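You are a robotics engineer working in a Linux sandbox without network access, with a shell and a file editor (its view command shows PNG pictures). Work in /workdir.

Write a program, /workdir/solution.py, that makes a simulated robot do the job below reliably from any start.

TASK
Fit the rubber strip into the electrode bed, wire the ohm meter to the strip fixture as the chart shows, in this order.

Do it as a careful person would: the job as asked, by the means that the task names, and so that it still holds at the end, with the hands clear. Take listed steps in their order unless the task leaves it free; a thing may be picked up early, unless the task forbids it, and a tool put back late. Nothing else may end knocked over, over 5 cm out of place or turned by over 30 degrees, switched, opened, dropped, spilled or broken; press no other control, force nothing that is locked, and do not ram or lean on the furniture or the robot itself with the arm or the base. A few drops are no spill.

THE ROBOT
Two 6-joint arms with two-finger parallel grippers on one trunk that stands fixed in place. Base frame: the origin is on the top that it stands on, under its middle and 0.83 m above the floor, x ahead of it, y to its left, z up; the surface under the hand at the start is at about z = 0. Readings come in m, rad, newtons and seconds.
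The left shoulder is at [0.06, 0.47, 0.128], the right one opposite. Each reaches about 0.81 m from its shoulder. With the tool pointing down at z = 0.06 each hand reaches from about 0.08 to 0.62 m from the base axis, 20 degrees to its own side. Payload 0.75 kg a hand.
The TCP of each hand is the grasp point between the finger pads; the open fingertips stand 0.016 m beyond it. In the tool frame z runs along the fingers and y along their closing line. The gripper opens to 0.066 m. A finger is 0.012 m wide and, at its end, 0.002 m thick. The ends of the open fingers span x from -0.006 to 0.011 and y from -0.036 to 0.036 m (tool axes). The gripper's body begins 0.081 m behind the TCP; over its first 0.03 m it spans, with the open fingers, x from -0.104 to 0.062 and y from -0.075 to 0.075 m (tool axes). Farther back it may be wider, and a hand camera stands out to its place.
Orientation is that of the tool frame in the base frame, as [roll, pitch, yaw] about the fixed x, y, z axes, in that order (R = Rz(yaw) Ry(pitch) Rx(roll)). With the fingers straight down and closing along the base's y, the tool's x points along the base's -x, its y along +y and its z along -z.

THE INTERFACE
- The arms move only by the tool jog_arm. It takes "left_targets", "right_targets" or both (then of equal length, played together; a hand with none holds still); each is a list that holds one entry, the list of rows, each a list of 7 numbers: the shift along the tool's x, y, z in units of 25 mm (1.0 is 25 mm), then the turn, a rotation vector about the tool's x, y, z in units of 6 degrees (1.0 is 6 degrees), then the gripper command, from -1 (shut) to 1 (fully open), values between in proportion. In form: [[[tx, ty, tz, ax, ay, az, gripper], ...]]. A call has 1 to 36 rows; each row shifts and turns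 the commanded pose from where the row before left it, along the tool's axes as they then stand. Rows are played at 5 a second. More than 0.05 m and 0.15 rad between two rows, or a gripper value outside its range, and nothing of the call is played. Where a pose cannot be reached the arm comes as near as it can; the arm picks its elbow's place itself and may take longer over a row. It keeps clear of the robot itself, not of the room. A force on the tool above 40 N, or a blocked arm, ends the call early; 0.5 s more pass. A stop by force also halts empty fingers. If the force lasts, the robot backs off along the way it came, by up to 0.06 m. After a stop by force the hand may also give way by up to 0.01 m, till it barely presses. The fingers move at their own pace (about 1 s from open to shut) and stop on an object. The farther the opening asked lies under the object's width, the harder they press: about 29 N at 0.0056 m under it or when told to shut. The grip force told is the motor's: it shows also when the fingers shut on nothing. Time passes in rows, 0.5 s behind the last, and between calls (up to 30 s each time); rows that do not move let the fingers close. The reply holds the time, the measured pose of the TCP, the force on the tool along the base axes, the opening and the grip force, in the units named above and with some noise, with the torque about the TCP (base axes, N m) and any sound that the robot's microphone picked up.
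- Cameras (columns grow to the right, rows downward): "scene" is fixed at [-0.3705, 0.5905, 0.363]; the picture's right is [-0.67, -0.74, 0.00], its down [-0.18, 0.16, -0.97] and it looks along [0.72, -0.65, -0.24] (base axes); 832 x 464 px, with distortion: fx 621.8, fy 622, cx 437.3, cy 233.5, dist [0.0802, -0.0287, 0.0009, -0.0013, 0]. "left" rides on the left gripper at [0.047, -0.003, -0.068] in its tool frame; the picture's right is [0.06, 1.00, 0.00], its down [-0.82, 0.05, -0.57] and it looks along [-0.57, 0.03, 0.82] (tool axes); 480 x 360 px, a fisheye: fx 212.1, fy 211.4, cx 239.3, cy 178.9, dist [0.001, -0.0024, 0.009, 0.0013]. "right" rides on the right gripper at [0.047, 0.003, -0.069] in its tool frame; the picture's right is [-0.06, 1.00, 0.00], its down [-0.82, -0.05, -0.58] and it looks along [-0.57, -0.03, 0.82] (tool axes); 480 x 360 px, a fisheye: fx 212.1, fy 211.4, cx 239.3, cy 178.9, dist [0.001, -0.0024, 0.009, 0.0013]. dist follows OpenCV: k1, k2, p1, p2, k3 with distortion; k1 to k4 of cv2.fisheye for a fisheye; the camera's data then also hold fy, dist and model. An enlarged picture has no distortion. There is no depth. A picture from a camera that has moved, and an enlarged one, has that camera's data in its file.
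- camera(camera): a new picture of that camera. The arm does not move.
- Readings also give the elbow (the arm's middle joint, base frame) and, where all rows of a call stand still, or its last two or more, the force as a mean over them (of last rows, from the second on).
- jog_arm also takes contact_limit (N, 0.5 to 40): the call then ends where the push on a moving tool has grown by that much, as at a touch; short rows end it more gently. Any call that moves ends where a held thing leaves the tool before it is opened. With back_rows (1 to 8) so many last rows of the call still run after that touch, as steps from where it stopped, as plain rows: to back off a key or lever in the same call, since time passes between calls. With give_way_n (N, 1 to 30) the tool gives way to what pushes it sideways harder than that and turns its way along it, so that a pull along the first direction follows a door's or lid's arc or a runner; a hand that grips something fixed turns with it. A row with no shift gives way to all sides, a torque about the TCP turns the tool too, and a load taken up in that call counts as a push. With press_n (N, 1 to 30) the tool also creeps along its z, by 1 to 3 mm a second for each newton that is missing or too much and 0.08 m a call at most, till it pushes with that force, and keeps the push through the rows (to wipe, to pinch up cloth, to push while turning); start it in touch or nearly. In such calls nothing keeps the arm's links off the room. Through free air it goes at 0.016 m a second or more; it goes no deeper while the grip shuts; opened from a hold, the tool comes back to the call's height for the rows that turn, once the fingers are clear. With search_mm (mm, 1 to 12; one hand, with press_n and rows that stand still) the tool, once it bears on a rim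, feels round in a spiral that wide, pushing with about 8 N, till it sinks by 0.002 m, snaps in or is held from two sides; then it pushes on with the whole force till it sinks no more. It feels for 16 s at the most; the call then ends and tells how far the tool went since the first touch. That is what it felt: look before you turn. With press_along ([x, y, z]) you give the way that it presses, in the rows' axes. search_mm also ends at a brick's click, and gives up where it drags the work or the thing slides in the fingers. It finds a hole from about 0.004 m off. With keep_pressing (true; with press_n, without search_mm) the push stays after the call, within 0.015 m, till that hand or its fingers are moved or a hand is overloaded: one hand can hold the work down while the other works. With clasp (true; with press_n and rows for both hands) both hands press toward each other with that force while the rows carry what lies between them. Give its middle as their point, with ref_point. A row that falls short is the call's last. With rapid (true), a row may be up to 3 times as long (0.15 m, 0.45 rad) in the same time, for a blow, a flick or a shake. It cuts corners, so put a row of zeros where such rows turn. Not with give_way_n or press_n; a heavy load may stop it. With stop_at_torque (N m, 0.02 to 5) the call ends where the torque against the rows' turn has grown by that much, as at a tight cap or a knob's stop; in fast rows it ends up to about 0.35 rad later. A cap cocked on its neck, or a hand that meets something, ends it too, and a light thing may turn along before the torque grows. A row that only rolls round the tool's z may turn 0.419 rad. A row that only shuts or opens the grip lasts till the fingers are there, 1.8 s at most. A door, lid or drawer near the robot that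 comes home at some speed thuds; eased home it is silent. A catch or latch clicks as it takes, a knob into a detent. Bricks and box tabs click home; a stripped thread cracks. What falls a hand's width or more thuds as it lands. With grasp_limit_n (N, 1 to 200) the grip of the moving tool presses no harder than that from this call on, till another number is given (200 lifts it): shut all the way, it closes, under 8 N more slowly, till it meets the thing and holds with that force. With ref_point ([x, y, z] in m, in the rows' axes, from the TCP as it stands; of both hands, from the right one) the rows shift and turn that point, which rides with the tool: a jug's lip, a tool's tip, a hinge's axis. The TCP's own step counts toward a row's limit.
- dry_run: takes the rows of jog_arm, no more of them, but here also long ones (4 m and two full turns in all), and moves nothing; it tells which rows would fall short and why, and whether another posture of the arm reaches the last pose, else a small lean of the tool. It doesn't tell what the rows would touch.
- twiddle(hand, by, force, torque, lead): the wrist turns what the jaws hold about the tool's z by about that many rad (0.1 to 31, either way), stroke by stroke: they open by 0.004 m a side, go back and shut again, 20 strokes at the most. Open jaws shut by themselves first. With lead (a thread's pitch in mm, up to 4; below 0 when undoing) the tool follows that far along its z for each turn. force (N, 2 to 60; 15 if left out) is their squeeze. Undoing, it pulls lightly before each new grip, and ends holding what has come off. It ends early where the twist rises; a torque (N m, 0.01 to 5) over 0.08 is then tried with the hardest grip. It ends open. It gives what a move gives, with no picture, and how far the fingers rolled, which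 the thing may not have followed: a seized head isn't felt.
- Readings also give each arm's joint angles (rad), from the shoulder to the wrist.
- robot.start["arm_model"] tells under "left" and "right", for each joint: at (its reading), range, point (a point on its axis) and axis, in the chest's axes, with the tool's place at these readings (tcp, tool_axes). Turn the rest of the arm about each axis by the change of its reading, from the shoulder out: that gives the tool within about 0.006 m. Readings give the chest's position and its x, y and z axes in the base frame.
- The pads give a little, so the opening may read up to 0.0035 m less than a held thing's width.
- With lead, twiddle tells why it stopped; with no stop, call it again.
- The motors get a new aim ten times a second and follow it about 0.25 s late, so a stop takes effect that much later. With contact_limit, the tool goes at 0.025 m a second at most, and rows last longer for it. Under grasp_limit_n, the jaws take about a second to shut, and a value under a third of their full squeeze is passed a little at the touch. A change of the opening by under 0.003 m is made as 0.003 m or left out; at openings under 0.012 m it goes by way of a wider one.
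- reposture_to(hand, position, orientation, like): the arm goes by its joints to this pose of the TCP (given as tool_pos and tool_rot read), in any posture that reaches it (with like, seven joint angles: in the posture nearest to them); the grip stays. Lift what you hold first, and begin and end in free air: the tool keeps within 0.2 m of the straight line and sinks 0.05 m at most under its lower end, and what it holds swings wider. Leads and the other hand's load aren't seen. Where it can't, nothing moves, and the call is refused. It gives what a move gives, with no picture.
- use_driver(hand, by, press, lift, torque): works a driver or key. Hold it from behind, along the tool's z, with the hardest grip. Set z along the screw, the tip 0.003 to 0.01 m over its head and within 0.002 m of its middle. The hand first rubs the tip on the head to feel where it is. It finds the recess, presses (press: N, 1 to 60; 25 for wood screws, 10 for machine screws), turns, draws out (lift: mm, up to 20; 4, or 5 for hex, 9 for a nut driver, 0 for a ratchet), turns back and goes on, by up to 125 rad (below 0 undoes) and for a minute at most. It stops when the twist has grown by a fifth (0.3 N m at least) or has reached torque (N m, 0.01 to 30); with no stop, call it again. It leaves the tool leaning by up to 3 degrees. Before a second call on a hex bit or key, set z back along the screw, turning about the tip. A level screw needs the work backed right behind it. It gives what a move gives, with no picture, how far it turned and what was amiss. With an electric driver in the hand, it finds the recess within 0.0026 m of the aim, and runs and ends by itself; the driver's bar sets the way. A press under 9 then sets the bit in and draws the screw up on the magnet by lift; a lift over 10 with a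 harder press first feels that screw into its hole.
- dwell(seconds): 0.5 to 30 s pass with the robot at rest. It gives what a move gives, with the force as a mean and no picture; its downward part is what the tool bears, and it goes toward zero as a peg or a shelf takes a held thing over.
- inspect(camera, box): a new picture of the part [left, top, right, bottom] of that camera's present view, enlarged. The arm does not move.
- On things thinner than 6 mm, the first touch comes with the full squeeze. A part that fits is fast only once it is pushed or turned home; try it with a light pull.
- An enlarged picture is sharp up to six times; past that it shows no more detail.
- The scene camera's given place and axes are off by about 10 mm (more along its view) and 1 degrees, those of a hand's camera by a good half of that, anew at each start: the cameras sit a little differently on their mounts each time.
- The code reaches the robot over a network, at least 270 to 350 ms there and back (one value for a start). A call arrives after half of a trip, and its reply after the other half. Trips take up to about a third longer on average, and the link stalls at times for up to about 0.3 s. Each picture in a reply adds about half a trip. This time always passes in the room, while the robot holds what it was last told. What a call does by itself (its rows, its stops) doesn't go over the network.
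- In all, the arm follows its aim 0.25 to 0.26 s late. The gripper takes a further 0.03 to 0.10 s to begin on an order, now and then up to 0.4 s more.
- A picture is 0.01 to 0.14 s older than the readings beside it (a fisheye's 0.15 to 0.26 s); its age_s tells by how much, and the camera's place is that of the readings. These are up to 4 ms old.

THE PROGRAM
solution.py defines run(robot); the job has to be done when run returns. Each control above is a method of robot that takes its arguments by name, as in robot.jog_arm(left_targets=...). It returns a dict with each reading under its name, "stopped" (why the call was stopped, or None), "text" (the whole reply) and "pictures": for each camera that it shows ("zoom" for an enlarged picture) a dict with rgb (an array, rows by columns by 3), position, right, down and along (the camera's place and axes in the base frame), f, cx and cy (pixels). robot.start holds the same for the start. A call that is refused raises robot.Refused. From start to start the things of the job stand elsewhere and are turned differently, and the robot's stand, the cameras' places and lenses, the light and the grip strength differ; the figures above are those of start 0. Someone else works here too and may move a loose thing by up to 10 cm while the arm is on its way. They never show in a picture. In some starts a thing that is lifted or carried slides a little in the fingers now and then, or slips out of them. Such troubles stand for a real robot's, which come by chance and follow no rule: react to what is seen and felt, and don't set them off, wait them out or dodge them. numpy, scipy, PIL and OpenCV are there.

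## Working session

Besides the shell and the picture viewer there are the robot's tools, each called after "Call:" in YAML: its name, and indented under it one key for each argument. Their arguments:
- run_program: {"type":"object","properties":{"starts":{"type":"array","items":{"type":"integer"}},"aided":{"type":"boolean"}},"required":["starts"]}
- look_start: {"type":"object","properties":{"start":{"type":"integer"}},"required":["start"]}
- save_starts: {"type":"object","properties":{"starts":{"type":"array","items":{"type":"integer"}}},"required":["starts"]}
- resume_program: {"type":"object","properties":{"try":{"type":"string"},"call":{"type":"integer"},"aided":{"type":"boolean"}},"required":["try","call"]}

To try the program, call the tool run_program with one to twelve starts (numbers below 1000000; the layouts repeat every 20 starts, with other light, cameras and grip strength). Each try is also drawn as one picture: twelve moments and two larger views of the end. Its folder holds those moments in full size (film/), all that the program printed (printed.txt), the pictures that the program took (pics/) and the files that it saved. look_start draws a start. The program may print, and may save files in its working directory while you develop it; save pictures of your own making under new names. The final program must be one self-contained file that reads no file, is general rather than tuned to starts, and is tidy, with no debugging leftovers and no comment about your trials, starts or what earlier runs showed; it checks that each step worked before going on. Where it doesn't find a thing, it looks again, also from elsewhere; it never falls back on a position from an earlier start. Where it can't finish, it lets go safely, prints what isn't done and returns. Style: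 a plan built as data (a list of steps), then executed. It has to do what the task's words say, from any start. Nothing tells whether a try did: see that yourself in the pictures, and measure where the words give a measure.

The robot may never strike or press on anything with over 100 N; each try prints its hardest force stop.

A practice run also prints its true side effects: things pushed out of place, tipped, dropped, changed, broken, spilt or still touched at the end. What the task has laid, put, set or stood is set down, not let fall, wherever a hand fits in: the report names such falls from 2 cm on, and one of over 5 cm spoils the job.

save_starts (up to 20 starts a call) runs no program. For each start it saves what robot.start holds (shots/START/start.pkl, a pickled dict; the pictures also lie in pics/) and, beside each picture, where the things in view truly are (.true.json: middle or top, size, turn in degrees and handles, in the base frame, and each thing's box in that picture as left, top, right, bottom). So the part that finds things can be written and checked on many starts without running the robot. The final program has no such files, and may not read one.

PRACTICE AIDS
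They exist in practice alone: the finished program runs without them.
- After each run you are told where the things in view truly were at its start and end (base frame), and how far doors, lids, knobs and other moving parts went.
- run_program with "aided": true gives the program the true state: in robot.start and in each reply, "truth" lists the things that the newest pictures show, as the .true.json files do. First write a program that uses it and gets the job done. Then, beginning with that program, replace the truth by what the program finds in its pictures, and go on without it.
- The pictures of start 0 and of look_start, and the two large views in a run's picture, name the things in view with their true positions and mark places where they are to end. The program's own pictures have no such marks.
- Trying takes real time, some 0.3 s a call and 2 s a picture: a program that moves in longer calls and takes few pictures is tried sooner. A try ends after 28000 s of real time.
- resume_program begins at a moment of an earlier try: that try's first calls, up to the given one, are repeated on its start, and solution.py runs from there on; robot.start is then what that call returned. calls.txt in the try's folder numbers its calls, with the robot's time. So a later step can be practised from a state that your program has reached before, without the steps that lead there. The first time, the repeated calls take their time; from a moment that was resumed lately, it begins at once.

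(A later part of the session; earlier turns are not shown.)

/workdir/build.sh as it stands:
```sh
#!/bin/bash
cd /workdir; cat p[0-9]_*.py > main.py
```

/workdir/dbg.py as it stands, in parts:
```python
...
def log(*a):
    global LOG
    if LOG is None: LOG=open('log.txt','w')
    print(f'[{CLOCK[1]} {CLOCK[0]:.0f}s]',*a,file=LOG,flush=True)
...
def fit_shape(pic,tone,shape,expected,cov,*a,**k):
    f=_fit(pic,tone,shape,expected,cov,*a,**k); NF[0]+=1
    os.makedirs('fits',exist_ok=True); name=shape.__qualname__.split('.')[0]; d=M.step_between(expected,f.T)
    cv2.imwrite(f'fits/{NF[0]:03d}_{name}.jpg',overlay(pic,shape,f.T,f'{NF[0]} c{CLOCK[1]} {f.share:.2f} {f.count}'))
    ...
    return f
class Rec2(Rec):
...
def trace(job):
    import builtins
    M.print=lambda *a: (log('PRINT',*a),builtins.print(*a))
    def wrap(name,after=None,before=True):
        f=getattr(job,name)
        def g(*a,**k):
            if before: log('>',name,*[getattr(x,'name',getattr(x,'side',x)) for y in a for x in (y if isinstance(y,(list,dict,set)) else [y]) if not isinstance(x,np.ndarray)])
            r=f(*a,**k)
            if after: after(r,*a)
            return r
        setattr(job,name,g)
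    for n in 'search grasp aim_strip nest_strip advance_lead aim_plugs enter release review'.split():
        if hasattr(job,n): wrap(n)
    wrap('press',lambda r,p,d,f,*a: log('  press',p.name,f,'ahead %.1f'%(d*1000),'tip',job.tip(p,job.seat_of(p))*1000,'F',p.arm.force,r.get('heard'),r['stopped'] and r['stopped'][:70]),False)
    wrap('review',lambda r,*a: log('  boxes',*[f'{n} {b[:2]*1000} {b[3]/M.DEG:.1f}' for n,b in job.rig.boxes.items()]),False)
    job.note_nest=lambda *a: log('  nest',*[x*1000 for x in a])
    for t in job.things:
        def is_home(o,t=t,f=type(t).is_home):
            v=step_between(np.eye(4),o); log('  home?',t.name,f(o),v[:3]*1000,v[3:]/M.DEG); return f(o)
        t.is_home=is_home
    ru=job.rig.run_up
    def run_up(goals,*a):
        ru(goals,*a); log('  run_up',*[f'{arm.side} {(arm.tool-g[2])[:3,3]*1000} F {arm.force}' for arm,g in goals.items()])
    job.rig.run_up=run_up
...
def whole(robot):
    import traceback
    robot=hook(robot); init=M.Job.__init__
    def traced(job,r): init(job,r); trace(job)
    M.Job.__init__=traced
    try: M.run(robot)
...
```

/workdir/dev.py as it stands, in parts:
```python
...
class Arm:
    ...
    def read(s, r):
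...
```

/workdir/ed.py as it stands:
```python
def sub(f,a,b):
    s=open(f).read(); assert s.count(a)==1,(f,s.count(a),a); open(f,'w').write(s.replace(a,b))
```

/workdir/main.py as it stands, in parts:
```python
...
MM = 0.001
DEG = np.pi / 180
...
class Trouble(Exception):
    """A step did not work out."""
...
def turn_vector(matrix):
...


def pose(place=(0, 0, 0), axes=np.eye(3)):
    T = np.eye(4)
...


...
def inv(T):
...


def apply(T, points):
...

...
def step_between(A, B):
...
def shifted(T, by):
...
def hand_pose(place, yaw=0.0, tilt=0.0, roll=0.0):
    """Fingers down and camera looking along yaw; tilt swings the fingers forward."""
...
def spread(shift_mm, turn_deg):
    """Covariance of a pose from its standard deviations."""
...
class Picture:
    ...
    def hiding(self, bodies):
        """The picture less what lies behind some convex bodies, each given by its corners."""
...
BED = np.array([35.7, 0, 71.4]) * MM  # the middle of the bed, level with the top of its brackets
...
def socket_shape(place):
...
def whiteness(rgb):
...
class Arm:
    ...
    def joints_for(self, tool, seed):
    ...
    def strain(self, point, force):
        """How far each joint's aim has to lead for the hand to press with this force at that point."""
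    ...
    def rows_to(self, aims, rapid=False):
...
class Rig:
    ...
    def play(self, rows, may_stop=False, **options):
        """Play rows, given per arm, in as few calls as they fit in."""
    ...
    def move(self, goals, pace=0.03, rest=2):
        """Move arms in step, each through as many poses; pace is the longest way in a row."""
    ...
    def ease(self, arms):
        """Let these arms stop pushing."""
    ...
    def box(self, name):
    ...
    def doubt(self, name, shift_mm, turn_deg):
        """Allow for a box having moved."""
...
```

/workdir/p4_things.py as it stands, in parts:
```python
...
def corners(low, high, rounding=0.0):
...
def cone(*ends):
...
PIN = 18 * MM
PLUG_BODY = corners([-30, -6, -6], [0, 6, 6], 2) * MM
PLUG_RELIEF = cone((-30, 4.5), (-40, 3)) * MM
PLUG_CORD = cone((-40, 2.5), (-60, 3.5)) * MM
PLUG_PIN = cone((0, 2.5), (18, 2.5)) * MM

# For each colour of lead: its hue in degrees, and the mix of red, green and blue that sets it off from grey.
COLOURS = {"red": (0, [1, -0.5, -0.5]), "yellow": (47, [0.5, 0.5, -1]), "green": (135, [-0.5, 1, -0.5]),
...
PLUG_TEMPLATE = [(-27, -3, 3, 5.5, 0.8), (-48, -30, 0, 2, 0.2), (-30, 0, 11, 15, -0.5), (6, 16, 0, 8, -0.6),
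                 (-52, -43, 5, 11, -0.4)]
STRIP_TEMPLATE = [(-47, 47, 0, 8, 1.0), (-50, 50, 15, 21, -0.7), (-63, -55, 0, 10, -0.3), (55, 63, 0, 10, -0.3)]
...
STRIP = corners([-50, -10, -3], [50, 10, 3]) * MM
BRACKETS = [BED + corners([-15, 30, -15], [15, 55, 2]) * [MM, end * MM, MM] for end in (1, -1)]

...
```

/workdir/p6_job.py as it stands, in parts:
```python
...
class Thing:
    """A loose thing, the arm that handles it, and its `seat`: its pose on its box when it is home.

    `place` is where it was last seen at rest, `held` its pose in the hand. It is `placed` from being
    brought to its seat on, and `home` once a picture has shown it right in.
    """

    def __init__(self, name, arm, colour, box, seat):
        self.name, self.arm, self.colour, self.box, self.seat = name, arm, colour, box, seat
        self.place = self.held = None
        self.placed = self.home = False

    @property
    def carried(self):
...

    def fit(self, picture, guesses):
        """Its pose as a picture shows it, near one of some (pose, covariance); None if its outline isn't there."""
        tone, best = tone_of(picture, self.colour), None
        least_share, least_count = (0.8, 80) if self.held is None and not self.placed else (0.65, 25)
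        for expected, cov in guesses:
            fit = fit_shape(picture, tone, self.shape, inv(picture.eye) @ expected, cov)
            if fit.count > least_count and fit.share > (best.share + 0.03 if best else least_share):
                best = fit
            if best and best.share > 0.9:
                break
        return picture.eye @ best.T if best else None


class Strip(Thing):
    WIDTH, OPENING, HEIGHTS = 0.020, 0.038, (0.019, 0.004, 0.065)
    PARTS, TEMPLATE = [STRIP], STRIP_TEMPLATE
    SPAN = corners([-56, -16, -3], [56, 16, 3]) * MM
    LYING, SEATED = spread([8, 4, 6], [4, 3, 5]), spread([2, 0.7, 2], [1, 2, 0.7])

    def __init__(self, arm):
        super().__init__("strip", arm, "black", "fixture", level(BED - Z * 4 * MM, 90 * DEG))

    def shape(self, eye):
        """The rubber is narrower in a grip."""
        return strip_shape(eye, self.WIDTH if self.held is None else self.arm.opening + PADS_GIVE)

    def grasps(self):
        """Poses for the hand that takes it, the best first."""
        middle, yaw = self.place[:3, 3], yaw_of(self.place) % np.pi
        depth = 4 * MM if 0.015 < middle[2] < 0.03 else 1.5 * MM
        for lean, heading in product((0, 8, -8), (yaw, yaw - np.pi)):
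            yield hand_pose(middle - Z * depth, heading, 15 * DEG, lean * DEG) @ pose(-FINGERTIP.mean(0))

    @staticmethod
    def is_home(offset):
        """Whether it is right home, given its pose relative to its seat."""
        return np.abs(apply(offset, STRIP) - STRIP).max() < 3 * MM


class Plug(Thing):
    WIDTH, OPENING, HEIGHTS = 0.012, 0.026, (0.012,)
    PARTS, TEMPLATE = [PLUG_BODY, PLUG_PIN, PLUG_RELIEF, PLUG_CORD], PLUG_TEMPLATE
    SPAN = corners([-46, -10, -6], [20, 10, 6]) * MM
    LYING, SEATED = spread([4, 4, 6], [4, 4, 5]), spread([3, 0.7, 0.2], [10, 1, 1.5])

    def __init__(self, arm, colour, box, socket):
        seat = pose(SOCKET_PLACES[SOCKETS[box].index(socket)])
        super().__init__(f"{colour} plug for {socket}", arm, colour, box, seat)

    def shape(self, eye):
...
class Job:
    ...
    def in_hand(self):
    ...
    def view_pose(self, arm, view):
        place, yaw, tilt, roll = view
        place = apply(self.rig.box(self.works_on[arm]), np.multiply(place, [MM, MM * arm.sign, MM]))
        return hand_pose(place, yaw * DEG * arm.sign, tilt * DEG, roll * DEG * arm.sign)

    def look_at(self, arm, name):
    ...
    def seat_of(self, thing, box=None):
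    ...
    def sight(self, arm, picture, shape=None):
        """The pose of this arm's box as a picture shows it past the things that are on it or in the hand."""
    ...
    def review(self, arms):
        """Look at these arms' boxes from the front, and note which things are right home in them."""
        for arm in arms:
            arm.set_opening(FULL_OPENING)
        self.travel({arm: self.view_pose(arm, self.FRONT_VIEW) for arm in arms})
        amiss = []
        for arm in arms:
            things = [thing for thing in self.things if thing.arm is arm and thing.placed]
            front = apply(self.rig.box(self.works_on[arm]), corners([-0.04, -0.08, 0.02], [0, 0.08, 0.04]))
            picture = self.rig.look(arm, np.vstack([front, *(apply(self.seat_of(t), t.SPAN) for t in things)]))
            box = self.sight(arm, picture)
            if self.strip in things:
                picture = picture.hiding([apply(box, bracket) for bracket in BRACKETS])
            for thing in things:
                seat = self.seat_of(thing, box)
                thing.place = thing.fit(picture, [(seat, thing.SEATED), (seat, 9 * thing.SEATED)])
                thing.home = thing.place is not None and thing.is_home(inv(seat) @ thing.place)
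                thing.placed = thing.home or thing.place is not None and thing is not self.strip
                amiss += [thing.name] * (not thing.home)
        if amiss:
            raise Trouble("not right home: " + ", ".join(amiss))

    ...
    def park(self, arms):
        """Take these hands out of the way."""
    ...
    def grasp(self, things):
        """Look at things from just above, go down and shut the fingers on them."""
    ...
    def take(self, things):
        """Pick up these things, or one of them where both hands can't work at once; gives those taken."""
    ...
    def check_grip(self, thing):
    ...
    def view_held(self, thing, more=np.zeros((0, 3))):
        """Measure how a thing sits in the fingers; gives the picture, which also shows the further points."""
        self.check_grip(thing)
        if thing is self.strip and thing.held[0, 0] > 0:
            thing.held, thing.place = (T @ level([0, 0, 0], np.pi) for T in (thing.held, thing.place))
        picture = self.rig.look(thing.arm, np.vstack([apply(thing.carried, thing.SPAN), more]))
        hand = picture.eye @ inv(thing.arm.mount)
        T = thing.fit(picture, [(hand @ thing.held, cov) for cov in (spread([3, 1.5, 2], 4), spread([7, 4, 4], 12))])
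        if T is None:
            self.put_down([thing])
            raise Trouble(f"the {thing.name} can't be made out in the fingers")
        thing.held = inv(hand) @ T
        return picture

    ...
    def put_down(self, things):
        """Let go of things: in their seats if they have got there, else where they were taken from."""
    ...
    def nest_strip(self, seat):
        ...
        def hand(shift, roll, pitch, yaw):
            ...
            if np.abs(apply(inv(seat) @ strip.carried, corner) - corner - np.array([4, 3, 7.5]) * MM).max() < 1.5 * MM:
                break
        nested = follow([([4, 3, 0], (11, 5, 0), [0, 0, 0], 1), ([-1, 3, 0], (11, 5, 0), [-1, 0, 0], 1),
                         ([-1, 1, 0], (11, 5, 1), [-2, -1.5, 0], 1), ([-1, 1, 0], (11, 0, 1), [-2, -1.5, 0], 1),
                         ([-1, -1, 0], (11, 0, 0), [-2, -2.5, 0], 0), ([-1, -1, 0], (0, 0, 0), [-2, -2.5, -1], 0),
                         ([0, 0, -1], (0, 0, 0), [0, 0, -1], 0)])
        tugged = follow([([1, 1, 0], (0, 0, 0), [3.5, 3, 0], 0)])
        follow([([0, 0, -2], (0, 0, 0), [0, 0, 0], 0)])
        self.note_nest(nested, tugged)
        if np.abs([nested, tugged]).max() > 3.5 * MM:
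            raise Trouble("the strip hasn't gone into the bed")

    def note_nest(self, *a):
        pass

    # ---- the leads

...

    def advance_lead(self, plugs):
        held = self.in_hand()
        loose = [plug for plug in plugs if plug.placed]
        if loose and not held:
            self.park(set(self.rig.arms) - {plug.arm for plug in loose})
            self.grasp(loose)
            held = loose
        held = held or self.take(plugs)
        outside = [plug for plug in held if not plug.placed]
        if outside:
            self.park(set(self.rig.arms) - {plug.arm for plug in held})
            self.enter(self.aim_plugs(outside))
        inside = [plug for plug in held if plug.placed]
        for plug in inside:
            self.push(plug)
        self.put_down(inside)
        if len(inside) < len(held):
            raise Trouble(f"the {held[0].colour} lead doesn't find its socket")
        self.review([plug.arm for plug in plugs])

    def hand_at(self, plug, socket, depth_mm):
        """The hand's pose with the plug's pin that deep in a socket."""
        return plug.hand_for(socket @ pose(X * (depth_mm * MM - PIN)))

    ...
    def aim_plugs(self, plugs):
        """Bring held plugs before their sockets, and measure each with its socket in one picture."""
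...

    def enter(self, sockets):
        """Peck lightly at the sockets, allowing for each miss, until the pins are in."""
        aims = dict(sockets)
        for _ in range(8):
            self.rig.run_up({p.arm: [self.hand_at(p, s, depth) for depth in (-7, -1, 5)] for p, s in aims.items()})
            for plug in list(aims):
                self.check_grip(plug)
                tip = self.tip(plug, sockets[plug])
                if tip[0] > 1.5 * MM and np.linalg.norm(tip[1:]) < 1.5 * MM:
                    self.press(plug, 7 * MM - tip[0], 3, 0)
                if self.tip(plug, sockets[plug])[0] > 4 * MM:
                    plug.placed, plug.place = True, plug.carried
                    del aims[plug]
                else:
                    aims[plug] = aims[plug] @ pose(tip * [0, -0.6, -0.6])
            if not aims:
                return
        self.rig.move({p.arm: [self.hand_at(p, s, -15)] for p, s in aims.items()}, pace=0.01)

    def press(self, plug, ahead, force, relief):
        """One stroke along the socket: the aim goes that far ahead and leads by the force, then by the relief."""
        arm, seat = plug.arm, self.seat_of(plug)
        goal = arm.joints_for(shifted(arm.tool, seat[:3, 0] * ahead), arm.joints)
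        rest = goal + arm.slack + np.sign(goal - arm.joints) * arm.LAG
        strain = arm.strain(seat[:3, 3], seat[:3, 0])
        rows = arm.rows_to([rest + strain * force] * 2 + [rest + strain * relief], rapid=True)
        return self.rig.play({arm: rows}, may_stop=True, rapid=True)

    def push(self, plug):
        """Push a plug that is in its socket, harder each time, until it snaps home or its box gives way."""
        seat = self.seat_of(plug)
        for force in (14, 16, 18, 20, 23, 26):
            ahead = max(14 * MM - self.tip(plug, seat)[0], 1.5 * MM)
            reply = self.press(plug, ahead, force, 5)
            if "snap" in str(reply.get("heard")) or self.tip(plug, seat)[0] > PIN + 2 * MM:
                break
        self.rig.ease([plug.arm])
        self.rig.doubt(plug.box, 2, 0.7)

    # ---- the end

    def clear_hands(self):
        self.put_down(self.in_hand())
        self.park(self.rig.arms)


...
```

```bash
cd /workdir && python3 - <<'E'
from ed import sub
s=open('p6_job.py').read()
a=s.index('    def advance_lead(self, plugs):'); b=s.index('    def hand_at(self, plug')
s=s[:a]+'''    def advance_lead(self, plugs):
        loose = [plug for plug in plugs if plug.placed]
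        if loose and not self.in_hand():
            self.park(set(self.rig.arms) - {plug.arm for plug in loose})
            self.grasp(loose)
        held = self.in_hand() or self.take(plugs)
        outside = [plug for plug in held if not plug.placed]
        if outside:
            self.park(set(self.rig.arms) - {plug.arm for plug in held})
            self.enter(self.aim_plugs(outside))
        for plug in held:
            self.push_home(plug)
        self.put_down([plug for plug in held if plug.placed])
        if self.in_hand():
            raise Trouble(f"the {held[0].colour} lead doesn't find its socket")
        self.review([plug.arm for plug in plugs])

'''+s[b:]
a=s.index('    def enter(self, sockets):'); b=s.index('    # ---- the end')
s=s[:a]+'''    def enter(self, sockets):
        """Run the pins up to their sockets until they stand in line with them, and push them in."""
        astray = sockets
        for _ in range(5):
            self.rig.run_up({p.arm: [self.hand_at(p, s, depth) for depth in (-11, -5.5, -2.5)]
                             for p, s in astray.items()}, 0.7)
            astray = {p: s for p, s in astray.items() if np.linalg.norm(self.tip(p, s)[1:]) > 0.9 * MM}
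            if not astray:
                break
        for plug, socket in sockets.items():
            self.check_grip(plug)
            self.drive(plug, socket)
            plug.placed = plug.fast or self.tip(plug, socket)[0] > 3 * MM
            if not plug.placed:
                self.rig.move({plug.arm: [self.hand_at(plug, socket, -15)]}, pace=0.01)

    def drive(self, plug, socket):
        """Push a plug along a socket's line in short strokes, harder where it sticks, until it snaps home."""
        rig, arm = self.rig, plug.arm

        def joints(depth):
            return arm.joints_for(self.hand_at(plug, socket, depth), arm.joints)

        rate = (joints(14) - joints(4)) / 10
        stroke = np.clip(8 * MM / (rate ** 2 @ arm.STIFFNESS), 2, 5)
        lead, force = arm.slack + np.sign(rate) * arm.LAG, 0
        depth = self.tip(plug, socket)[0] / MM
        goal = max(3, depth + 0.3)
        while not plug.fast and depth < 17 and force <= (9 if depth < 3 else 23):
            push = lead + force * arm.strain(socket[:3, 3], socket[:3, 0])
            rows = arm.rows_to([joints(at) + push for at in (depth, goal, goal)], rapid=True)
            plug.fast = "snap" in str(rig.play({arm: rows}, may_stop=True, rapid=True).get("heard"))
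            before, depth = depth, self.tip(plug, socket)[0] / MM
            lead = lead + 0.7 * (joints(depth) - arm.joints)
            stuck = depth > 12 or depth - before < (goal - before) / 2
            force = force + (3 if force < 11 else 1.5) if stuck else max(force, 3)
            goal = min(depth + stroke, max(13, depth + 0.3))
        rig.ease([arm])
        rig.doubt(plug.box, 2, 0.7)

    def push_home(self, plug):
        """Where no snap was heard, measure how deep the plug is in, and push on from there."""
        for _ in range(4):
            if plug.fast or not plug.placed:
                return
            self.rig.doubt(plug.box, 3, 1.5)
            socket = self.seat_of(plug, self.sight(plug.arm, self.look_at(plug.arm, plug.box)))
            self.view_held(plug)
            tip = self.tip(plug, socket)
            if np.linalg.norm(tip[1:]) > 3 * MM:
                plug.placed = False
                self.rig.move({plug.arm: [shifted(plug.arm.tool, -0.02 * socket[:3, 0])]}, pace=0.01)
            elif tip[0] > PIN - 1.7 * MM:
                plug.fast = True
            else:
                self.drive(plug, plug.carried @ pose(X * (PIN - tip[0])))

'''+s[b:]
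open('p6_job.py','w').write(s)
f='p6_job.py'
sub(f,'''    `place` is where it was last seen at rest, `held` its pose in the hand. It is `placed` from being
    brought to its seat on, and `home` once a picture has shown it right in.
''','''    `place` is where it was last seen at rest, `held` its pose in the hand. It is `placed` from being
    brought to its seat on, `fast` once it has snapped in, and `home` once that has been checked in a picture.
''')
sub(f,'self.placed = self.home = False','self.placed = self.fast = self.home = False')
sub(f,'''    def fit(self, picture, guesses):''','''    def covers(self, seat):
        """What hides the thing in its seat, or can't be told from it there."""
        return [apply(seat, cover) for cover in self.COVERS]

    def fit(self, picture, guesses):''')
sub(f,"PARTS, TEMPLATE = [STRIP], STRIP_TEMPLATE","PARTS, COVERS, TEMPLATE = [STRIP], BRACKETS, STRIP_TEMPLATE")
sub(f,"PARTS, TEMPLATE = [PLUG_BODY, PLUG_PIN, PLUG_RELIEF, PLUG_CORD], PLUG_TEMPLATE","PARTS, COVERS, TEMPLATE = [PLUG_BODY, PLUG_PIN, PLUG_RELIEF, PLUG_CORD], [SOCKET_RIM], PLUG_TEMPLATE")
sub('p4_things.py',"BRACKETS = [BED + corners([-15, 30, -15], [15, 55, 2]) * [MM, end * MM, MM] for end in (1, -1)]","BRACKETS = [corners([30, -15, -11], [55, 15, 6]) * [end * MM, MM, MM] for end in (1, -1)]")
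sub('p4_things.py',"PLUG_PIN = cone((0, 2.5), (18, 2.5)) * MM\n","PLUG_PIN = cone((0, 2.5), (18, 2.5)) * MM\nSOCKET_RIM = cone((-3, 10), (0, 10)) * MM\n")
sub(f,'''            if self.strip in things:
                picture = picture.hiding([apply(box, bracket) for bracket in BRACKETS])
            for thing in things:
                seat = self.seat_of(thing, box)
                thing.place = thing.fit(picture, [(seat, thing.SEATED), (seat, 9 * thing.SEATED)])
                thing.home = thing.place is not None and thing.is_home(inv(seat) @ thing.place)
                thing.placed = thing.home or thing.place is not None and thing is not self.strip
                amiss += [thing.name] * (not thing.home)
''','''            for thing in things:
                thing.review(picture, self.seat_of(thing, box))
                amiss += [thing.name] * (not thing.home)
''')
sub(f,'''    @staticmethod
    def is_home(offset):
        """Whether it is right home, given its pose relative to its seat."""
        return np.abs(apply(offset, STRIP) - STRIP).max() < 3 * MM
''','''    def review(self, picture, seat):
        """Note whether a picture shows it right in its seat."""
        self.place = self.fit_in(picture, seat)
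        self.placed = self.home = (self.place is not None
                                   and np.abs(apply(inv(seat) @ self.place, STRIP) - STRIP).max() < 3 * MM)
''')
sub(f,'''    @staticmethod
    def is_home(offset):
        return offset[0, 3] > -2.2 * MM
''','''    def review(self, picture, seat):
        """Note whether it is right in its seat. Where its outline is too faint, it has to fill the socket."""
        found = self.fit_in(picture, seat)
        if found is not None:
            self.fast = (inv(seat) @ found)[0, 3] > -2.2 * MM
        elif fit_shape(picture, whiteness(picture.rgb), socket_shape(np.zeros(3)), inv(picture.eye) @ seat,
                       spread(0.5, 0.2)).share > 0.8:
            self.placed = self.fast = False
        self.home, self.place = self.fast, (seat if found is None else found) if self.placed else None
''')
sub(f,'''        return picture.eye @ best.T if best else None
''','''        return picture.eye @ best.T if best else None

    def fit_in(self, picture, seat):
        return self.fit(picture.hiding(self.covers(seat)), [(seat, self.SEATED), (seat, 9 * self.SEATED)])
''')
sub(f,'''        T = thing.fit(picture, [(hand @ thing.held, cov) for cov in (spread([3, 1.5, 2], 4), spread([7, 4, 4], 12))])
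''','''        T = thing.fit(picture.hiding(thing.covers(self.seat_of(thing)) if thing.placed else []),
                      [(hand @ thing.held, cov) for cov in (spread([3, 1.5, 2], 4), spread([7, 4, 4], 12))])
''')
sub(f,'''        place = apply(self.rig.box(self.works_on[arm]), np.multiply(place, [MM, MM * arm.sign, MM]))
        return hand_pose(place, yaw * DEG * arm.sign, tilt * DEG, roll * DEG * arm.sign)
''','''        place = np.multiply(place, [MM, MM * arm.sign, MM])
        return self.rig.box(self.works_on[arm]) @ hand_pose(place, yaw * DEG * arm.sign, tilt * DEG, roll * DEG * arm.sign)
''')
sub(f,'''        self.note_nest(nested, tugged)
''','')
sub(f,'''    def note_nest(self, *a):
        pass

''','')
s=open('dbg.py').read()
a=s.index("    for n in 'search grasp"); b=s.index("    ru=job.rig.run_up")
s=s[:a]+'''    for n in 'search grasp aim_strip nest_strip advance_lead aim_plugs enter release review find_boxes'.split():
        if hasattr(job,n): wrap(n)
    F6=lambda v:' '.join('%5.1f'%x for x in np.r_[v[:3]*1000,v[3:]/M.DEG])
    drive=job.drive; play=job.rig.play
    def traced_drive(plug,socket):
        log('> drive',plug.name,F6(step_between(socket,plug.carried@M.pose(M.X*M.PIN))),'J3 %.2f'%plug.arm.joints[2],'roll %.0f'%(M.turn_vector(plug.seat[:3,:3])[0]/M.DEG))
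        def p(*a,**k):
            r=play(*a,**k); L=sys._getframe(1).f_locals
            if 'force' in L: log('  F %4.1f goal %4.1f'%(L['force'],L['goal']),F6(step_between(socket,plug.carried@M.pose(M.X*M.PIN))),plug.arm.force,r.get('heard') or '','B' if r['stopped'] else '')
            return r
        job.rig.play=p
        try: drive(plug,socket)
        finally: job.rig.play=play
    job.drive=traced_drive
    wrap('review',lambda r,*a: log('  boxes',*[f'{n} {b[:2]*1000} {b[3]/M.DEG:.1f}' for n,b in job.rig.boxes.items()]),False)
    for t in job.things:
        def review(pic,seat,t=t,f=t.review):
            was=t.fast; f(pic,seat); v=step_between(seat,t.place) if t.place is not None else np.full(6,np.nan)
            near=[x for x in (job.rig.robot.truth or []) if (t.colour+' plug' if t is not job.strip else 'rubber strip')==x['name'] and 'centre' in x and np.linalg.norm(np.array(x['centre'])-seat[:3,3])<.04]
            log('  home?',t.name,'fast',was,'->',t.home,F6(v),[x['centre'] for x in near])
            os.makedirs('rev',exist_ok=True); fn=f'rev/{CLOCK[1]:03d}.pkl'
            if not os.path.exists(fn):
                q=M.copy(pic); q.rgb=None; pickle.dump((q,job.rig.robot.truth),open(fn,'wb'))
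            with open(fn,'ab') as o: pickle.dump((t.name,t.colour,seat,was),o)
        t.review=review
'''+s[b:]
open('dbg.py','w').write(s)
E
./build.sh; cat > solution.py <<'E'
import sys; sys.path.insert(0,'/workdir')
from dbg import whole
def run(robot): whole(robot)
E
python3 -c "import main"; rm -f quiet
```

```text
(no output)
```

Call:
run_program:
  starts: [100,101,103,104,106,107,108,109,114,119]
  aided: true

```text
start 100: the program ran to its end; ended at 1160 s after 731 calls; force stops 0; side effects: none; picture: runs/023_start100/film.png
truly, at the start (base frame, m): rubber strip middle [0.39, -0.297, 0.019], turned -96.0 degrees; electrode bed top [0.387, -0.06, 0.067], turned -90.0 degrees; blue lead middle [0.146, 0.066, 0.011]; blue plug middle [0.165, 0.304, 0.014], turned -5.0 degrees; blue plug middle [0.127, -0.172, 0.014], turned -5.0 degrees; red lead middle [0.178, 0.064, 0.011]; red plug middle [0.196, 0.302, 0.014], turned -5.0 degrees; red plug middle [0.159, -0.175, 0.014], turned -5.0 degrees; green lead middle [0.21, 0.061, 0.011]; green plug middle [0.228, 0.299, 0.014], turned -5.0 degrees; green plug middle [0.191, -0.177, 0.014], turned -5.0 degrees; black lead middle [0.242, 0.059, 0.011]; black plug middle [0.26, 0.297, 0.014], turned -5.0 degrees; black plug middle [0.223, -0.18, 0.014], turned -5.0 degrees; yellow lead middle [0.273, 0.056, 0.011]; yellow plug middle [0.292, 0.294, 0.014], turned -5.0 degrees
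truly, at the end (base frame, m): rubber strip middle [0.45, -0.079, 0.07], turned -58.0 degrees; electrode bed top [0.449, -0.079, 0.067], turned -58.0 degrees; blue lead middle [0.144, 0.067, 0.011]; blue plug middle [0.167, 0.304, 0.014], turned -6.0 degrees; blue plug middle [0.128, -0.172, 0.014], turned -4.0 degrees; red lead middle [0.338, 0.113, 0.018]; red plug middle [0.43, 0.273, 0.032], turned -116.0 degrees; red plug middle [0.376, -0.049, 0.032], turned 121.0 degrees; green lead middle [0.363, 0.028, 0.027]; green plug middle [0.402, 0.216, 0.032], turned -116.0 degrees; green plug middle [0.405, -0.157, 0.008], turned 114.0 degrees; black lead middle [0.24, 0.059, 0.011]; black plug middle [0.263, 0.297, 0.014], turned -8.0 degrees; black plug middle [0.224, -0.179, 0.014], turned -4.0 degrees; yellow lead middle [0.343, 0.085, 0.015]; yellow plug middle [0.416, 0.245, 0.032], turned -116.0 degrees
Starting over: not right home: yellow plug for SENSE +
Starting over: not right home: yellow plug for SENSE +
Starting over: the green lead doesn't find its socket
Starting over: the green lead doesn't find its socket
Starting over: the green lead doesn't find its socket
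Starting over: not right home: green plug for GUARD, green plug for E
Starting over: the green lead doesn't find its socket
Starting over: the green lead doesn't find its socket
Starting over: the green lead doesn't find its socket
Starting over: the fixture isn't where it was
Starting over: the fixture can't be found
Starting over: the fixture can't be found
Giving up: the fixture can't be found. Not done: wire GUARD to E with the green lead; wire SENSE - to C with the blue lead; wire FORCE - to D with the black lead

start 101: the program ran to its end; ended at 1310 s after 788 calls; force stops 0; side effects: sign test was pushed out of place; picture: runs/023_start101/film.png
truly, at the start (base frame, m): rubber strip middle [0.321, -0.347, 0.019], turned -102.0 degrees; electrode bed top [0.337, -0.11, 0.067], turned -90.0 degrees; blue lead middle [0.114, 0.076, 0.011]; blue plug middle [0.133, 0.315, 0.014], turned -5.0 degrees; blue plug middle [0.095, -0.162, 0.014], turned -5.0 degrees; red lead middle [0.146, 0.074, 0.011]; red plug middle [0.165, 0.312, 0.014], turned -5.0 degrees; red plug middle [0.127, -0.164, 0.014], turned -5.0 degrees; green lead middle [0.178, 0.071, 0.011]; green plug middle [0.197, 0.31, 0.014], turned -5.0 degrees; green plug middle [0.159, -0.167, 0.014], turned -5.0 degrees; black lead middle [0.21, 0.069, 0.011]; black plug middle [0.229, 0.307, 0.014], turned -5.0 degrees; black plug middle [0.191, -0.17, 0.014], turned -5.0 degrees; yellow lead middle [0.242, 0.066, 0.011]; yellow plug middle [0.261, 0.304, 0.014], turned -5.0 degrees
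truly, at the end (base frame, m): rubber strip middle [0.435, -0.155, 0.07], turned -50.0 degrees; electrode bed top [0.434, -0.156, 0.067], turned -50.0 degrees; blue lead middle [0.126, 0.077, 0.011]; blue plug middle [0.145, 0.314, 0.014], turned -11.0 degrees; blue plug middle [0.097, -0.159, 0.014], turned 2.0 degrees; red lead middle [0.249, -0.011, 0.017]; red plug middle [0.291, 0.174, 0.032], turned -90.0 degrees; red plug middle [0.356, -0.137, 0.032], turned 130.0 degrees; green lead middle [0.314, -0.083, 0.032]; green plug middle [0.291, 0.11, 0.032], turned -89.0 degrees; green plug middle [0.438, -0.236, 0.032], turned 129.0 degrees; black lead middle [0.218, 0.067, 0.011]; black plug middle [0.24, 0.306, 0.014], turned -6.0 degrees; black plug middle [0.194, -0.171, 0.014], turned -6.0 degrees; yellow lead middle [0.273, -0.026, 0.014]; yellow plug middle [0.291, 0.142, 0.032], turned -90.0 degrees
Starting over: not right home: red plug for A
Starting over: not right home: green plug for E
Starting over: not right home: green plug for E
Starting over: not right home: green plug for E
Starting over: the green lead doesn't find its socket
Starting over: not right home: green plug for E
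Starting over: the green lead doesn't find its socket
Starting over: not right home: green plug for E
Starting over: the green lead doesn't find its socket
Starting over: the fixture isn't where it was
Starting over: the fixture can't be found
Starting over: the fixture can't be found
Starting over: the fixture can't be found
Starting over: the fixture can't be found
Starting over: the fixture can't be found
Starting over: the fixture can't be found
Starting over: the fixture can't be found
Starting over: the fixture can't be found
Starting over: the fixture can't be found
Giving up: the fixture can't be found. Not done: wire SENSE - to C with the blue lead; wire FORCE - to D with the black lead

start 103: the program ran to its end; ended at 802 s after 416 calls; force stops 0; side effects: none; picture: runs/023_start103/film.png
truly, at the start (base frame, m): rubber strip middle [0.354, -0.198, 0.019], turned -76.0 degrees; electrode bed top [0.338, -0.012, 0.067], turned -90.0 degrees; blue lead middle [0.12, -0.01, 0.011]; blue plug middle [0.135, 0.229, 0.014], turned -4.0 degrees; blue plug middle [0.105, -0.248, 0.014], turned -4.0 degrees; red lead middle [0.152, -0.012, 0.011]; red plug middle [0.167, 0.227, 0.014], turned -4.0 degrees; red plug middle [0.137, -0.25, 0.014], turned -4.0 degrees; green lead middle [0.184, -0.014, 0.011]; green plug middle [0.199, 0.225, 0.014], turned -4.0 degrees; green plug middle [0.169, -0.253, 0.014], turned -4.0 degrees; black lead middle [0.216, -0.016, 0.011]; black plug middle [0.231, 0.223, 0.014], turned -4.0 degrees; black plug middle [0.201, -0.255, 0.014], turned -4.0 degrees; yellow lead middle [0.248, -0.018, 0.011]; yellow plug middle [0.263, 0.22, 0.014], turned -4.0 degrees
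truly, at the end (base frame, m): rubber strip middle [0.356, -0.023, 0.07], turned -87.0 degrees; electrode bed top [0.355, -0.024, 0.067], turned -87.0 degrees; blue lead middle [0.134, -0.001, 0.012]; blue plug middle [0.154, 0.236, 0.016], turned 0.0 degrees; blue plug middle [0.084, -0.234, 0.007], turned -16.0 degrees; red lead middle [0.185, 0.151, 0.019]; red plug middle [0.29, 0.274, 0.032], turned -90.0 degrees; red plug middle [0.306, 0.037, 0.032], turned 93.0 degrees; green lead middle [0.199, 0.055, 0.018]; green plug middle [0.291, 0.21, 0.032], turned -90.0 degrees; green plug middle [0.31, -0.091, 0.032], turned 93.0 degrees; black lead middle [0.223, -0.015, 0.011]; black plug middle [0.236, 0.224, 0.014], turned -3.0 degrees; black plug middle [0.216, -0.254, 0.014], turned -1.0 degrees; yellow lead middle [0.186, 0.109, 0.019]; yellow plug middle [0.29, 0.242, 0.032], turned -90.0 degrees
Starting over: the meter isn't where it was
Starting over: the meter isn't where it was
Starting over: the meter isn't where it was
Starting over: the meter isn't where it was
Starting over: the meter isn't where it was
Starting over: the meter isn't where it was
Starting over: the meter isn't where it was
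Starting over: the meter isn't where it was
Starting over: the meter isn't where it was
Starting over: the meter isn't where it was
Giving up: the blue plug for SENSE - isn't where it was. Not done: wire SENSE - to C with the blue lead; wire FORCE - to D with the black lead

start 104: the program ran to its end; ended at 924 s after 630 calls; force stops 0; side effects: none; picture: runs/023_start104/film.png
truly, at the start (base frame, m): rubber strip middle [0.41, -0.258, 0.019], turned -86.0 degrees; electrode bed top [0.387, -0.06, 0.067], turned -90.0 degrees; blue lead middle [0.164, -0.033, 0.011]; blue plug middle [0.148, 0.206, 0.014], turned 4.0 degrees; blue plug middle [0.179, -0.271, 0.014], turned 4.0 degrees; red lead middle [0.196, -0.031, 0.011]; red plug middle [0.18, 0.208, 0.014], turned 4.0 degrees; red plug middle [0.211, -0.269, 0.014], turned 4.0 degrees; green lead middle [0.228, -0.028, 0.011]; green plug middle [0.212, 0.21, 0.014], turned 4.0 degrees; green plug middle [0.243, -0.267, 0.014], turned 4.0 degrees; black lead middle [0.26, -0.026, 0.011]; black plug middle [0.244, 0.212, 0.014], turned 4.0 degrees; black plug middle [0.275, -0.265, 0.014], turned 4.0 degrees; yellow lead middle [0.292, -0.024, 0.011]; yellow plug middle [0.276, 0.214, 0.014], turned 4.0 degrees
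truly, at the end (base frame, m): rubber strip middle [0.39, -0.061, 0.07], turned -89.0 degrees; electrode bed top [0.389, -0.062, 0.067], turned -89.0 degrees; blue lead middle [0.228, 0.036, 0.019]; blue plug middle [0.353, 0.137, 0.032], turned -94.0 degrees; blue plug middle [0.343, -0.063, 0.032], turned 92.0 degrees; red lead middle [0.282, 0.134, 0.029]; red plug middle [0.359, 0.233, 0.032], turned -94.0 degrees; red plug middle [0.341, 0.001, 0.032], turned 91.0 degrees; green lead middle [0.246, 0.025, 0.019]; green plug middle [0.354, 0.169, 0.032], turned -94.0 degrees; green plug middle [0.343, -0.127, 0.032], turned 91.0 degrees; black lead middle [0.228, 0.002, 0.021]; black plug middle [0.349, 0.105, 0.032], turned -95.0 degrees; black plug middle [0.344, -0.095, 0.032], turned 91.0 degrees; yellow lead middle [0.236, 0.081, 0.017]; yellow plug middle [0.357, 0.201, 0.032], turned -94.0 degrees
Starting over: the yellow lead doesn't find its socket
Starting over: not right home: black plug for FORCE -
Starting over: not right home: black plug for FORCE -
Starting over: not right home: black plug for FORCE -
Starting over: not right home: black plug for FORCE -
Starting over: the black plug for FORCE - can't be made out in the fingers
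Starting over: the black plug for FORCE - isn't where it was
Starting over: the black plug for FORCE - can't be found
Starting over: the black plug for FORCE - can't be found
Starting over: the black plug for FORCE - can't be found
Starting over: the black plug for FORCE - can't be found
Giving up: the black plug for FORCE - can't be found. Not done: wire FORCE - to D with the black lead

start 106: the program ran to its end; ended at 1104 s after 701 calls; force stops 0; side effects: none; picture: runs/023_start106/film.png
truly, at the start (base frame, m): rubber strip middle [0.39, -0.401, 0.019], turned -113.0 degrees; electrode bed top [0.387, -0.16, 0.067], turned -90.0 degrees; blue lead middle [0.145, 0.016, 0.011]; blue plug middle [0.153, 0.255, 0.014], turned -2.0 degrees; blue plug middle [0.137, -0.222, 0.014], turned -2.0 degrees; red lead middle [0.177, 0.015, 0.011]; red plug middle [0.185, 0.254, 0.014], turned -2.0 degrees; red plug middle [0.169, -0.224, 0.014], turned -2.0 degrees; green lead middle [0.209, 0.014, 0.011]; green plug middle [0.217, 0.253, 0.014], turned -2.0 degrees; green plug middle [0.201, -0.225, 0.014], turned -2.0 degrees; black lead middle [0.241, 0.013, 0.011]; black plug middle [0.249, 0.252, 0.014], turned -2.0 degrees; black plug middle [0.233, -0.226, 0.014], turned -2.0 degrees; yellow lead middle [0.273, 0.012, 0.011]; yellow plug middle [0.281, 0.251, 0.014], turned -2.0 degrees
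truly, at the end (base frame, m): rubber strip middle [0.418, -0.173, 0.07], turned -77.0 degrees; electrode bed top [0.416, -0.173, 0.067], turned -77.0 degrees; blue lead middle [0.133, 0.016, 0.011]; blue plug middle [0.153, 0.254, 0.014], turned -3.0 degrees; blue plug middle [0.142, -0.22, 0.014], turned 10.0 degrees; red lead middle [0.249, -0.03, 0.018]; red plug middle [0.343, 0.126, 0.032], turned -91.0 degrees; red plug middle [0.357, -0.121, 0.032], turned 103.0 degrees; green lead middle [0.265, -0.103, 0.022]; green plug middle [0.342, 0.062, 0.032], turned -90.0 degrees; green plug middle [0.381, -0.246, 0.032], turned 102.0 degrees; black lead middle [0.243, 0.014, 0.011]; black plug middle [0.249, 0.253, 0.014], turned -1.0 degrees; black plug middle [0.238, -0.225, 0.014], turned 0.0 degrees; yellow lead middle [0.288, -0.046, 0.016]; yellow plug middle [0.342, 0.094, 0.032], turned -91.0 degrees
Starting over: the red lead doesn't find its socket
Starting over: the meter isn't where it was
Starting over: the meter isn't where it was
Starting over: the meter isn't where it was
Starting over: not right home: strip, green plug for E
Starting over: there is no room for the right hand
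Starting over: not right home: green plug for E
Starting over: not right home: green plug for E
Starting over: not right home: strip, green plug for E
Starting over: there is no room for the right hand
Starting over: the strip can't be found
Giving up: the strip isn't in the fingers. Not done: wire GUARD to E with the green lead; wire SENSE - to C with the blue lead; wire FORCE - to D with the black lead

start 107: the program ran to its end; ended at 349 s after 224 calls; force stops 0; side effects: none; picture: runs/023_start107/film.png
truly, at the start (base frame, m): rubber strip middle [0.376, -0.401, 0.019], turned -117.0 degrees; electrode bed top [0.386, -0.157, 0.067], turned -89.0 degrees; blue lead middle [0.173, 0.038, 0.011]; blue plug middle [0.162, 0.277, 0.014], turned 3.0 degrees; blue plug middle [0.183, -0.201, 0.014], turned 2.0 degrees; red lead middle [0.204, 0.039, 0.011]; red plug middle [0.194, 0.278, 0.014], turned 3.0 degrees; red plug middle [0.215, -0.199, 0.014], turned 2.0 degrees; green lead middle [0.236, 0.041, 0.011]; green plug middle [0.226, 0.28, 0.014], turned 3.0 degrees; green plug middle [0.247, -0.198, 0.014], turned 2.0 degrees; black lead middle [0.268, 0.042, 0.011]; black plug middle [0.258, 0.281, 0.014], turned 3.0 degrees; black plug middle [0.279, -0.197, 0.014], turned 2.0 degrees; yellow lead middle [0.3, 0.044, 0.011]; yellow plug middle [0.29, 0.282, 0.014], turned 3.0 degrees
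truly, at the end (base frame, m): rubber strip middle [0.376, -0.401, 0.019], turned -117.0 degrees; electrode bed top [0.386, -0.157, 0.067], turned -89.0 degrees; blue lead middle [0.173, 0.038, 0.011]; blue plug middle [0.162, 0.277, 0.014], turned 3.0 degrees; blue plug middle [0.183, -0.201, 0.014], turned 2.0 degrees; red lead middle [0.204, 0.039, 0.011]; red plug middle [0.194, 0.278, 0.014], turned 3.0 degrees; red plug middle [0.215, -0.199, 0.014], turned 2.0 degrees; green lead middle [0.236, 0.041, 0.011]; green plug middle [0.226, 0.28, 0.014], turned 3.0 degrees; green plug middle [0.247, -0.198, 0.014], turned 2.0 degrees; black lead middle [0.268, 0.042, 0.011]; black plug middle [0.258, 0.281, 0.014], turned 3.0 degrees; black plug middle [0.279, -0.197, 0.014], turned 2.0 degrees; yellow lead middle [0.3, 0.044, 0.011]; yellow plug middle [0.29, 0.282, 0.014], turned 3.0 degrees
Starting over: there is no room for the right hand
Starting over: there is no room for the right hand
Starting over: there is no room for the right hand
Starting over: there is no room for the right hand
Starting over: there is no room for the right hand
Starting over: there is no room for the right hand
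Starting over: there is no room for the right hand
Starting over: there is no room for the right hand
Starting over: there is no room for the right hand
Starting over: there is no room for the right hand
Giving up: there is no room for the right hand. Not done: fit the strip into the electrode bed; look over the leads; wire FORCE + to A with the red lead; wire SENSE + to B with the yellow lead; wire GUARD to E with the green lead; wire SENSE - to C with the blue lead; wire FORCE - to D with the black lead

start 108: the program ran to its end; ended at 555 s after 349 calls; force stops 0; side effects: none; picture: runs/023_start108/film.png
truly, at the start (base frame, m): rubber strip middle [0.384, -0.254, 0.019], turned -103.0 degrees; electrode bed top [0.387, -0.06, 0.067], turned -90.0 degrees; blue lead middle [0.142, 0.06, 0.011]; blue plug middle [0.157, 0.299, 0.014], turned -4.0 degrees; blue plug middle [0.127, -0.178, 0.014], turned -4.0 degrees; red lead middle [0.174, 0.058, 0.011]; red plug middle [0.189, 0.297, 0.014], turned -4.0 degrees; red plug middle [0.159, -0.18, 0.014], turned -4.0 degrees; green lead middle [0.206, 0.056, 0.011]; green plug middle [0.221, 0.295, 0.014], turned -4.0 degrees; green plug middle [0.191, -0.182, 0.014], turned -4.0 degrees; black lead middle [0.238, 0.054, 0.011]; black plug middle [0.253, 0.293, 0.014], turned -4.0 degrees; black plug middle [0.223, -0.184, 0.014], turned -4.0 degrees; yellow lead middle [0.27, 0.052, 0.011]; yellow plug middle [0.285, 0.291, 0.014], turned -4.0 degrees
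truly, at the end (base frame, m): rubber strip middle [0.388, -0.061, 0.07], turned -90.0 degrees; electrode bed top [0.387, -0.06, 0.067], turned -90.0 degrees; blue lead middle [0.131, 0.06, 0.011]; blue plug middle [0.157, 0.296, 0.014], turned -14.0 degrees; blue plug middle [0.127, -0.178, 0.014], turned -4.0 degrees; red lead middle [0.193, 0.068, 0.018]; red plug middle [0.28, 0.26, 0.041], turned -85.0 degrees; red plug middle [0.161, -0.168, 0.014], turned -9.0 degrees; green lead middle [0.206, 0.056, 0.011]; green plug middle [0.221, 0.295, 0.014], turned -4.0 degrees; green plug middle [0.191, -0.182, 0.014], turned -4.0 degrees; black lead middle [0.238, 0.054, 0.011]; black plug middle [0.253, 0.293, 0.014], turned -4.0 degrees; black plug middle [0.223, -0.184, 0.014], turned -4.0 degrees; yellow lead middle [0.27, 0.052, 0.011]; yellow plug middle [0.285, 0.291, 0.014], turned -4.0 degrees
Starting over: the red lead doesn't find its socket
Starting over: the meter isn't where it was
Starting over: stopped in row 8 (left hand): the held thing left the tool; the commanded pose is now the measured one
Starting over: the red plug for FORCE + isn't where it was
Starting over: the red plug for FORCE + isn't where it was
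Starting over: the red plug for FORCE + isn't where it was
Starting over: the red plug for FORCE + isn't where it was
Starting over: the red plug for FORCE + isn't where it was
Starting over: the red plug for FORCE + isn't where it was
Starting over: the red plug for FORCE + isn't where it was
Giving up: the red plug for FORCE + isn't where it was. Not done: wire FORCE + to A with the red lead; wire SENSE + to B with the yellow lead; wire GUARD to E with the green lead; wire SENSE - to C with the blue lead; wire FORCE - to D with the black lead

start 109: the program ran to its end; ended at 512 s after 309 calls; force stops 0; side effects: none; picture: runs/023_start109/film.png
truly, at the start (base frame, m): rubber strip middle [0.407, -0.245, 0.019], turned -102.0 degrees; electrode bed top [0.387, -0.06, 0.067], turned -90.0 degrees; blue lead middle [0.159, 0.014, 0.011]; blue plug middle [0.184, 0.251, 0.014], turned -6.0 degrees; blue plug middle [0.133, -0.224, 0.014], turned -6.0 degrees; red lead middle [0.191, 0.01, 0.011]; red plug middle [0.216, 0.248, 0.014], turned -6.0 degrees; red plug middle [0.165, -0.228, 0.014], turned -6.0 degrees; green lead middle [0.222, 0.007, 0.011]; green plug middle [0.248, 0.244, 0.014], turned -6.0 degrees; green plug middle [0.197, -0.231, 0.014], turned -6.0 degrees; black lead middle [0.254, 0.003, 0.011]; black plug middle [0.28, 0.241, 0.014], turned -6.0 degrees; black plug middle [0.229, -0.234, 0.014], turned -6.0 degrees; yellow lead middle [0.286, 0.0, 0.011]; yellow plug middle [0.312, 0.238, 0.014], turned -6.0 degrees
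truly, at the end (base frame, m): rubber strip middle [0.386, -0.059, 0.07], turned -90.0 degrees; electrode bed top [0.387, -0.06, 0.067], turned -90.0 degrees; blue lead middle [0.151, 0.014, 0.011]; blue plug middle [0.184, 0.251, 0.014], turned -14.0 degrees; blue plug middle [0.134, -0.224, 0.014], turned -6.0 degrees; red lead middle [0.185, 0.1, 0.024]; red plug middle [0.251, 0.244, 0.045], turned -78.0 degrees; red plug middle [0.341, 0.004, 0.032], turned 91.0 degrees; green lead middle [0.222, 0.007, 0.011]; green plug middle [0.238, 0.245, 0.014], turned 1.0 degrees; green plug middle [0.197, -0.231, 0.014], turned -6.0 degrees; black lead middle [0.252, 0.003, 0.011]; black plug middle [0.252, 0.24, 0.014], turned 9.0 degrees; black plug middle [0.229, -0.234, 0.014], turned -6.0 degrees; yellow lead middle [0.278, 0.003, 0.011]; yellow plug middle [0.264, 0.241, 0.014], turned 10.0 degrees
Starting over: the red lead doesn't find its socket
Starting over: the meter isn't where it was
Starting over: stopped in row 14 (left hand): the held thing left the tool; the commanded pose is now the measured one
Starting over: the meter isn't where it was
Starting over: the meter isn't where it was
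Starting over: the meter isn't where it was
Starting over: the meter isn't where it was
Starting over: the red plug for FORCE + can't be found
Starting over: the red plug for FORCE + isn't where it was
Starting over: the red plug for FORCE + can't be found
Giving up: the red plug for FORCE + isn't where it was. Not done: wire FORCE + to A with the red lead; wire SENSE + to B with the yellow lead; wire GUARD to E with the green lead; wire SENSE - to C with the blue lead; wire FORCE - to D with the black lead

start 114: the program ran to its end; ended at 510 s after 300 calls; force stops 0; side effects: none; picture: runs/023_start114/film.png
truly, at the start (base frame, m): rubber strip middle [0.359, -0.191, 0.019], turned -98.0 degrees; electrode bed top [0.337, -0.01, 0.067], turned -90.0 degrees; blue lead middle [0.116, -0.005, 0.011]; blue plug middle [0.109, 0.234, 0.014], turned 2.0 degrees; blue plug middle [0.123, -0.244, 0.014], turned 2.0 degrees; red lead middle [0.148, -0.004, 0.011]; red plug middle [0.141, 0.235, 0.014], turned 2.0 degrees; red plug middle [0.155, -0.243, 0.014], turned 2.0 degrees; green lead middle [0.18, -0.003, 0.011]; green plug middle [0.173, 0.236, 0.014], turned 2.0 degrees; green plug middle [0.187, -0.242, 0.014], turned 2.0 degrees; black lead middle [0.212, -0.002, 0.011]; black plug middle [0.205, 0.237, 0.014], turned 2.0 degrees; black plug middle [0.219, -0.241, 0.014], turned 2.0 degrees; yellow lead middle [0.244, -0.001, 0.011]; yellow plug middle [0.237, 0.238, 0.014], turned 2.0 degrees
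truly, at the end (base frame, m): rubber strip middle [0.344, -0.016, 0.07], turned -86.0 degrees; electrode bed top [0.345, -0.017, 0.067], turned -85.0 degrees; blue lead middle [0.18, 0.052, 0.022]; blue plug middle [0.292, 0.178, 0.032], turned -90.0 degrees; blue plug middle [0.299, -0.02, 0.032], turned 95.0 degrees; red lead middle [0.176, 0.153, 0.019]; red plug middle [0.291, 0.274, 0.032], turned -90.0 degrees; red plug middle [0.293, 0.043, 0.032], turned 95.0 degrees; green lead middle [0.195, 0.055, 0.02]; green plug middle [0.292, 0.21, 0.032], turned -90.0 degrees; green plug middle [0.302, -0.084, 0.032], turned 94.0 degrees; black lead middle [0.185, 0.024, 0.02]; black plug middle [0.292, 0.146, 0.032], turned -90.0 degrees; black plug middle [0.301, -0.052, 0.032], turned 94.0 degrees; yellow lead middle [0.184, 0.127, 0.018]; yellow plug middle [0.291, 0.242, 0.032], turned -90.0 degrees
The strip is in its bed and all five leads are plugged in.

start 119: the program ran to its end; ended at 457 s after 234 calls; force stops 0; side effects: none; picture: runs/023_start119/film.png
truly, at the start (base frame, m): rubber strip middle [0.357, -0.181, 0.019], turned -105.0 degrees; electrode bed top [0.337, 0.04, 0.067], turned -90.0 degrees; blue lead middle [0.109, 0.077, 0.011]; blue plug middle [0.126, 0.315, 0.014], turned -4.0 degrees; blue plug middle [0.092, -0.162, 0.014], turned -4.0 degrees; red lead middle [0.141, 0.074, 0.011]; red plug middle [0.158, 0.313, 0.014], turned -4.0 degrees; red plug middle [0.124, -0.164, 0.014], turned -4.0 degrees; green lead middle [0.173, 0.072, 0.011]; green plug middle [0.19, 0.31, 0.014], turned -4.0 degrees; green plug middle [0.156, -0.166, 0.014], turned -4.0 degrees; black lead middle [0.205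, 0.07, 0.011]; black plug middle [0.222, 0.308, 0.014], turned -4.0 degrees; black plug middle [0.188, -0.169, 0.014], turned -4.0 degrees; yellow lead middle [0.237, 0.067, 0.011]; yellow plug middle [0.254, 0.306, 0.014], turned -4.0 degrees
truly, at the end (base frame, m): rubber strip middle [0.339, 0.041, 0.07], turned -91.0 degrees; electrode bed top [0.339, 0.04, 0.067], turned -91.0 degrees; blue lead middle [0.092, 0.082, 0.01]; blue plug middle [0.133, 0.315, 0.014], turned -14.0 degrees; blue plug middle [0.094, -0.155, 0.014], turned 5.0 degrees; red lead middle [0.176, 0.217, 0.019]; red plug middle [0.293, 0.326, 0.032], turned -91.0 degrees; red plug middle [0.294, 0.105, 0.032], turned 89.0 degrees; green lead middle [0.177, 0.074, 0.014]; green plug middle [0.192, 0.31, 0.023], turned 0.0 degrees; green plug middle [0.155, -0.163, 0.014], turned -3.0 degrees; black lead middle [0.212, 0.069, 0.011]; black plug middle [0.231, 0.307, 0.014], turned -3.0 degrees; black plug middle [0.189, -0.169, 0.014], turned -5.0 degrees; yellow lead middle [0.179, 0.172, 0.016]; yellow plug middle [0.292, 0.294, 0.032], turned -91.0 degrees
Starting over: the meter isn't where it was
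Starting over: the meter isn't where it was
Starting over: the meter isn't where it was
Starting over: there is no room for the left hand
Starting over: there is no room for the left hand
Starting over: there is no room for the left hand
Starting over: there is no room for the left hand
Starting over: there is no room for the left hand
Starting over: there is no room for the left hand
Starting over: there is no room for the left hand
Starting over: there is no room for the left hand
Giving up: there is no room for the left hand. Not done: wire GUARD to E with the green lead; wire SENSE - to C with the blue lead; wire FORCE - to D with the black lead
```

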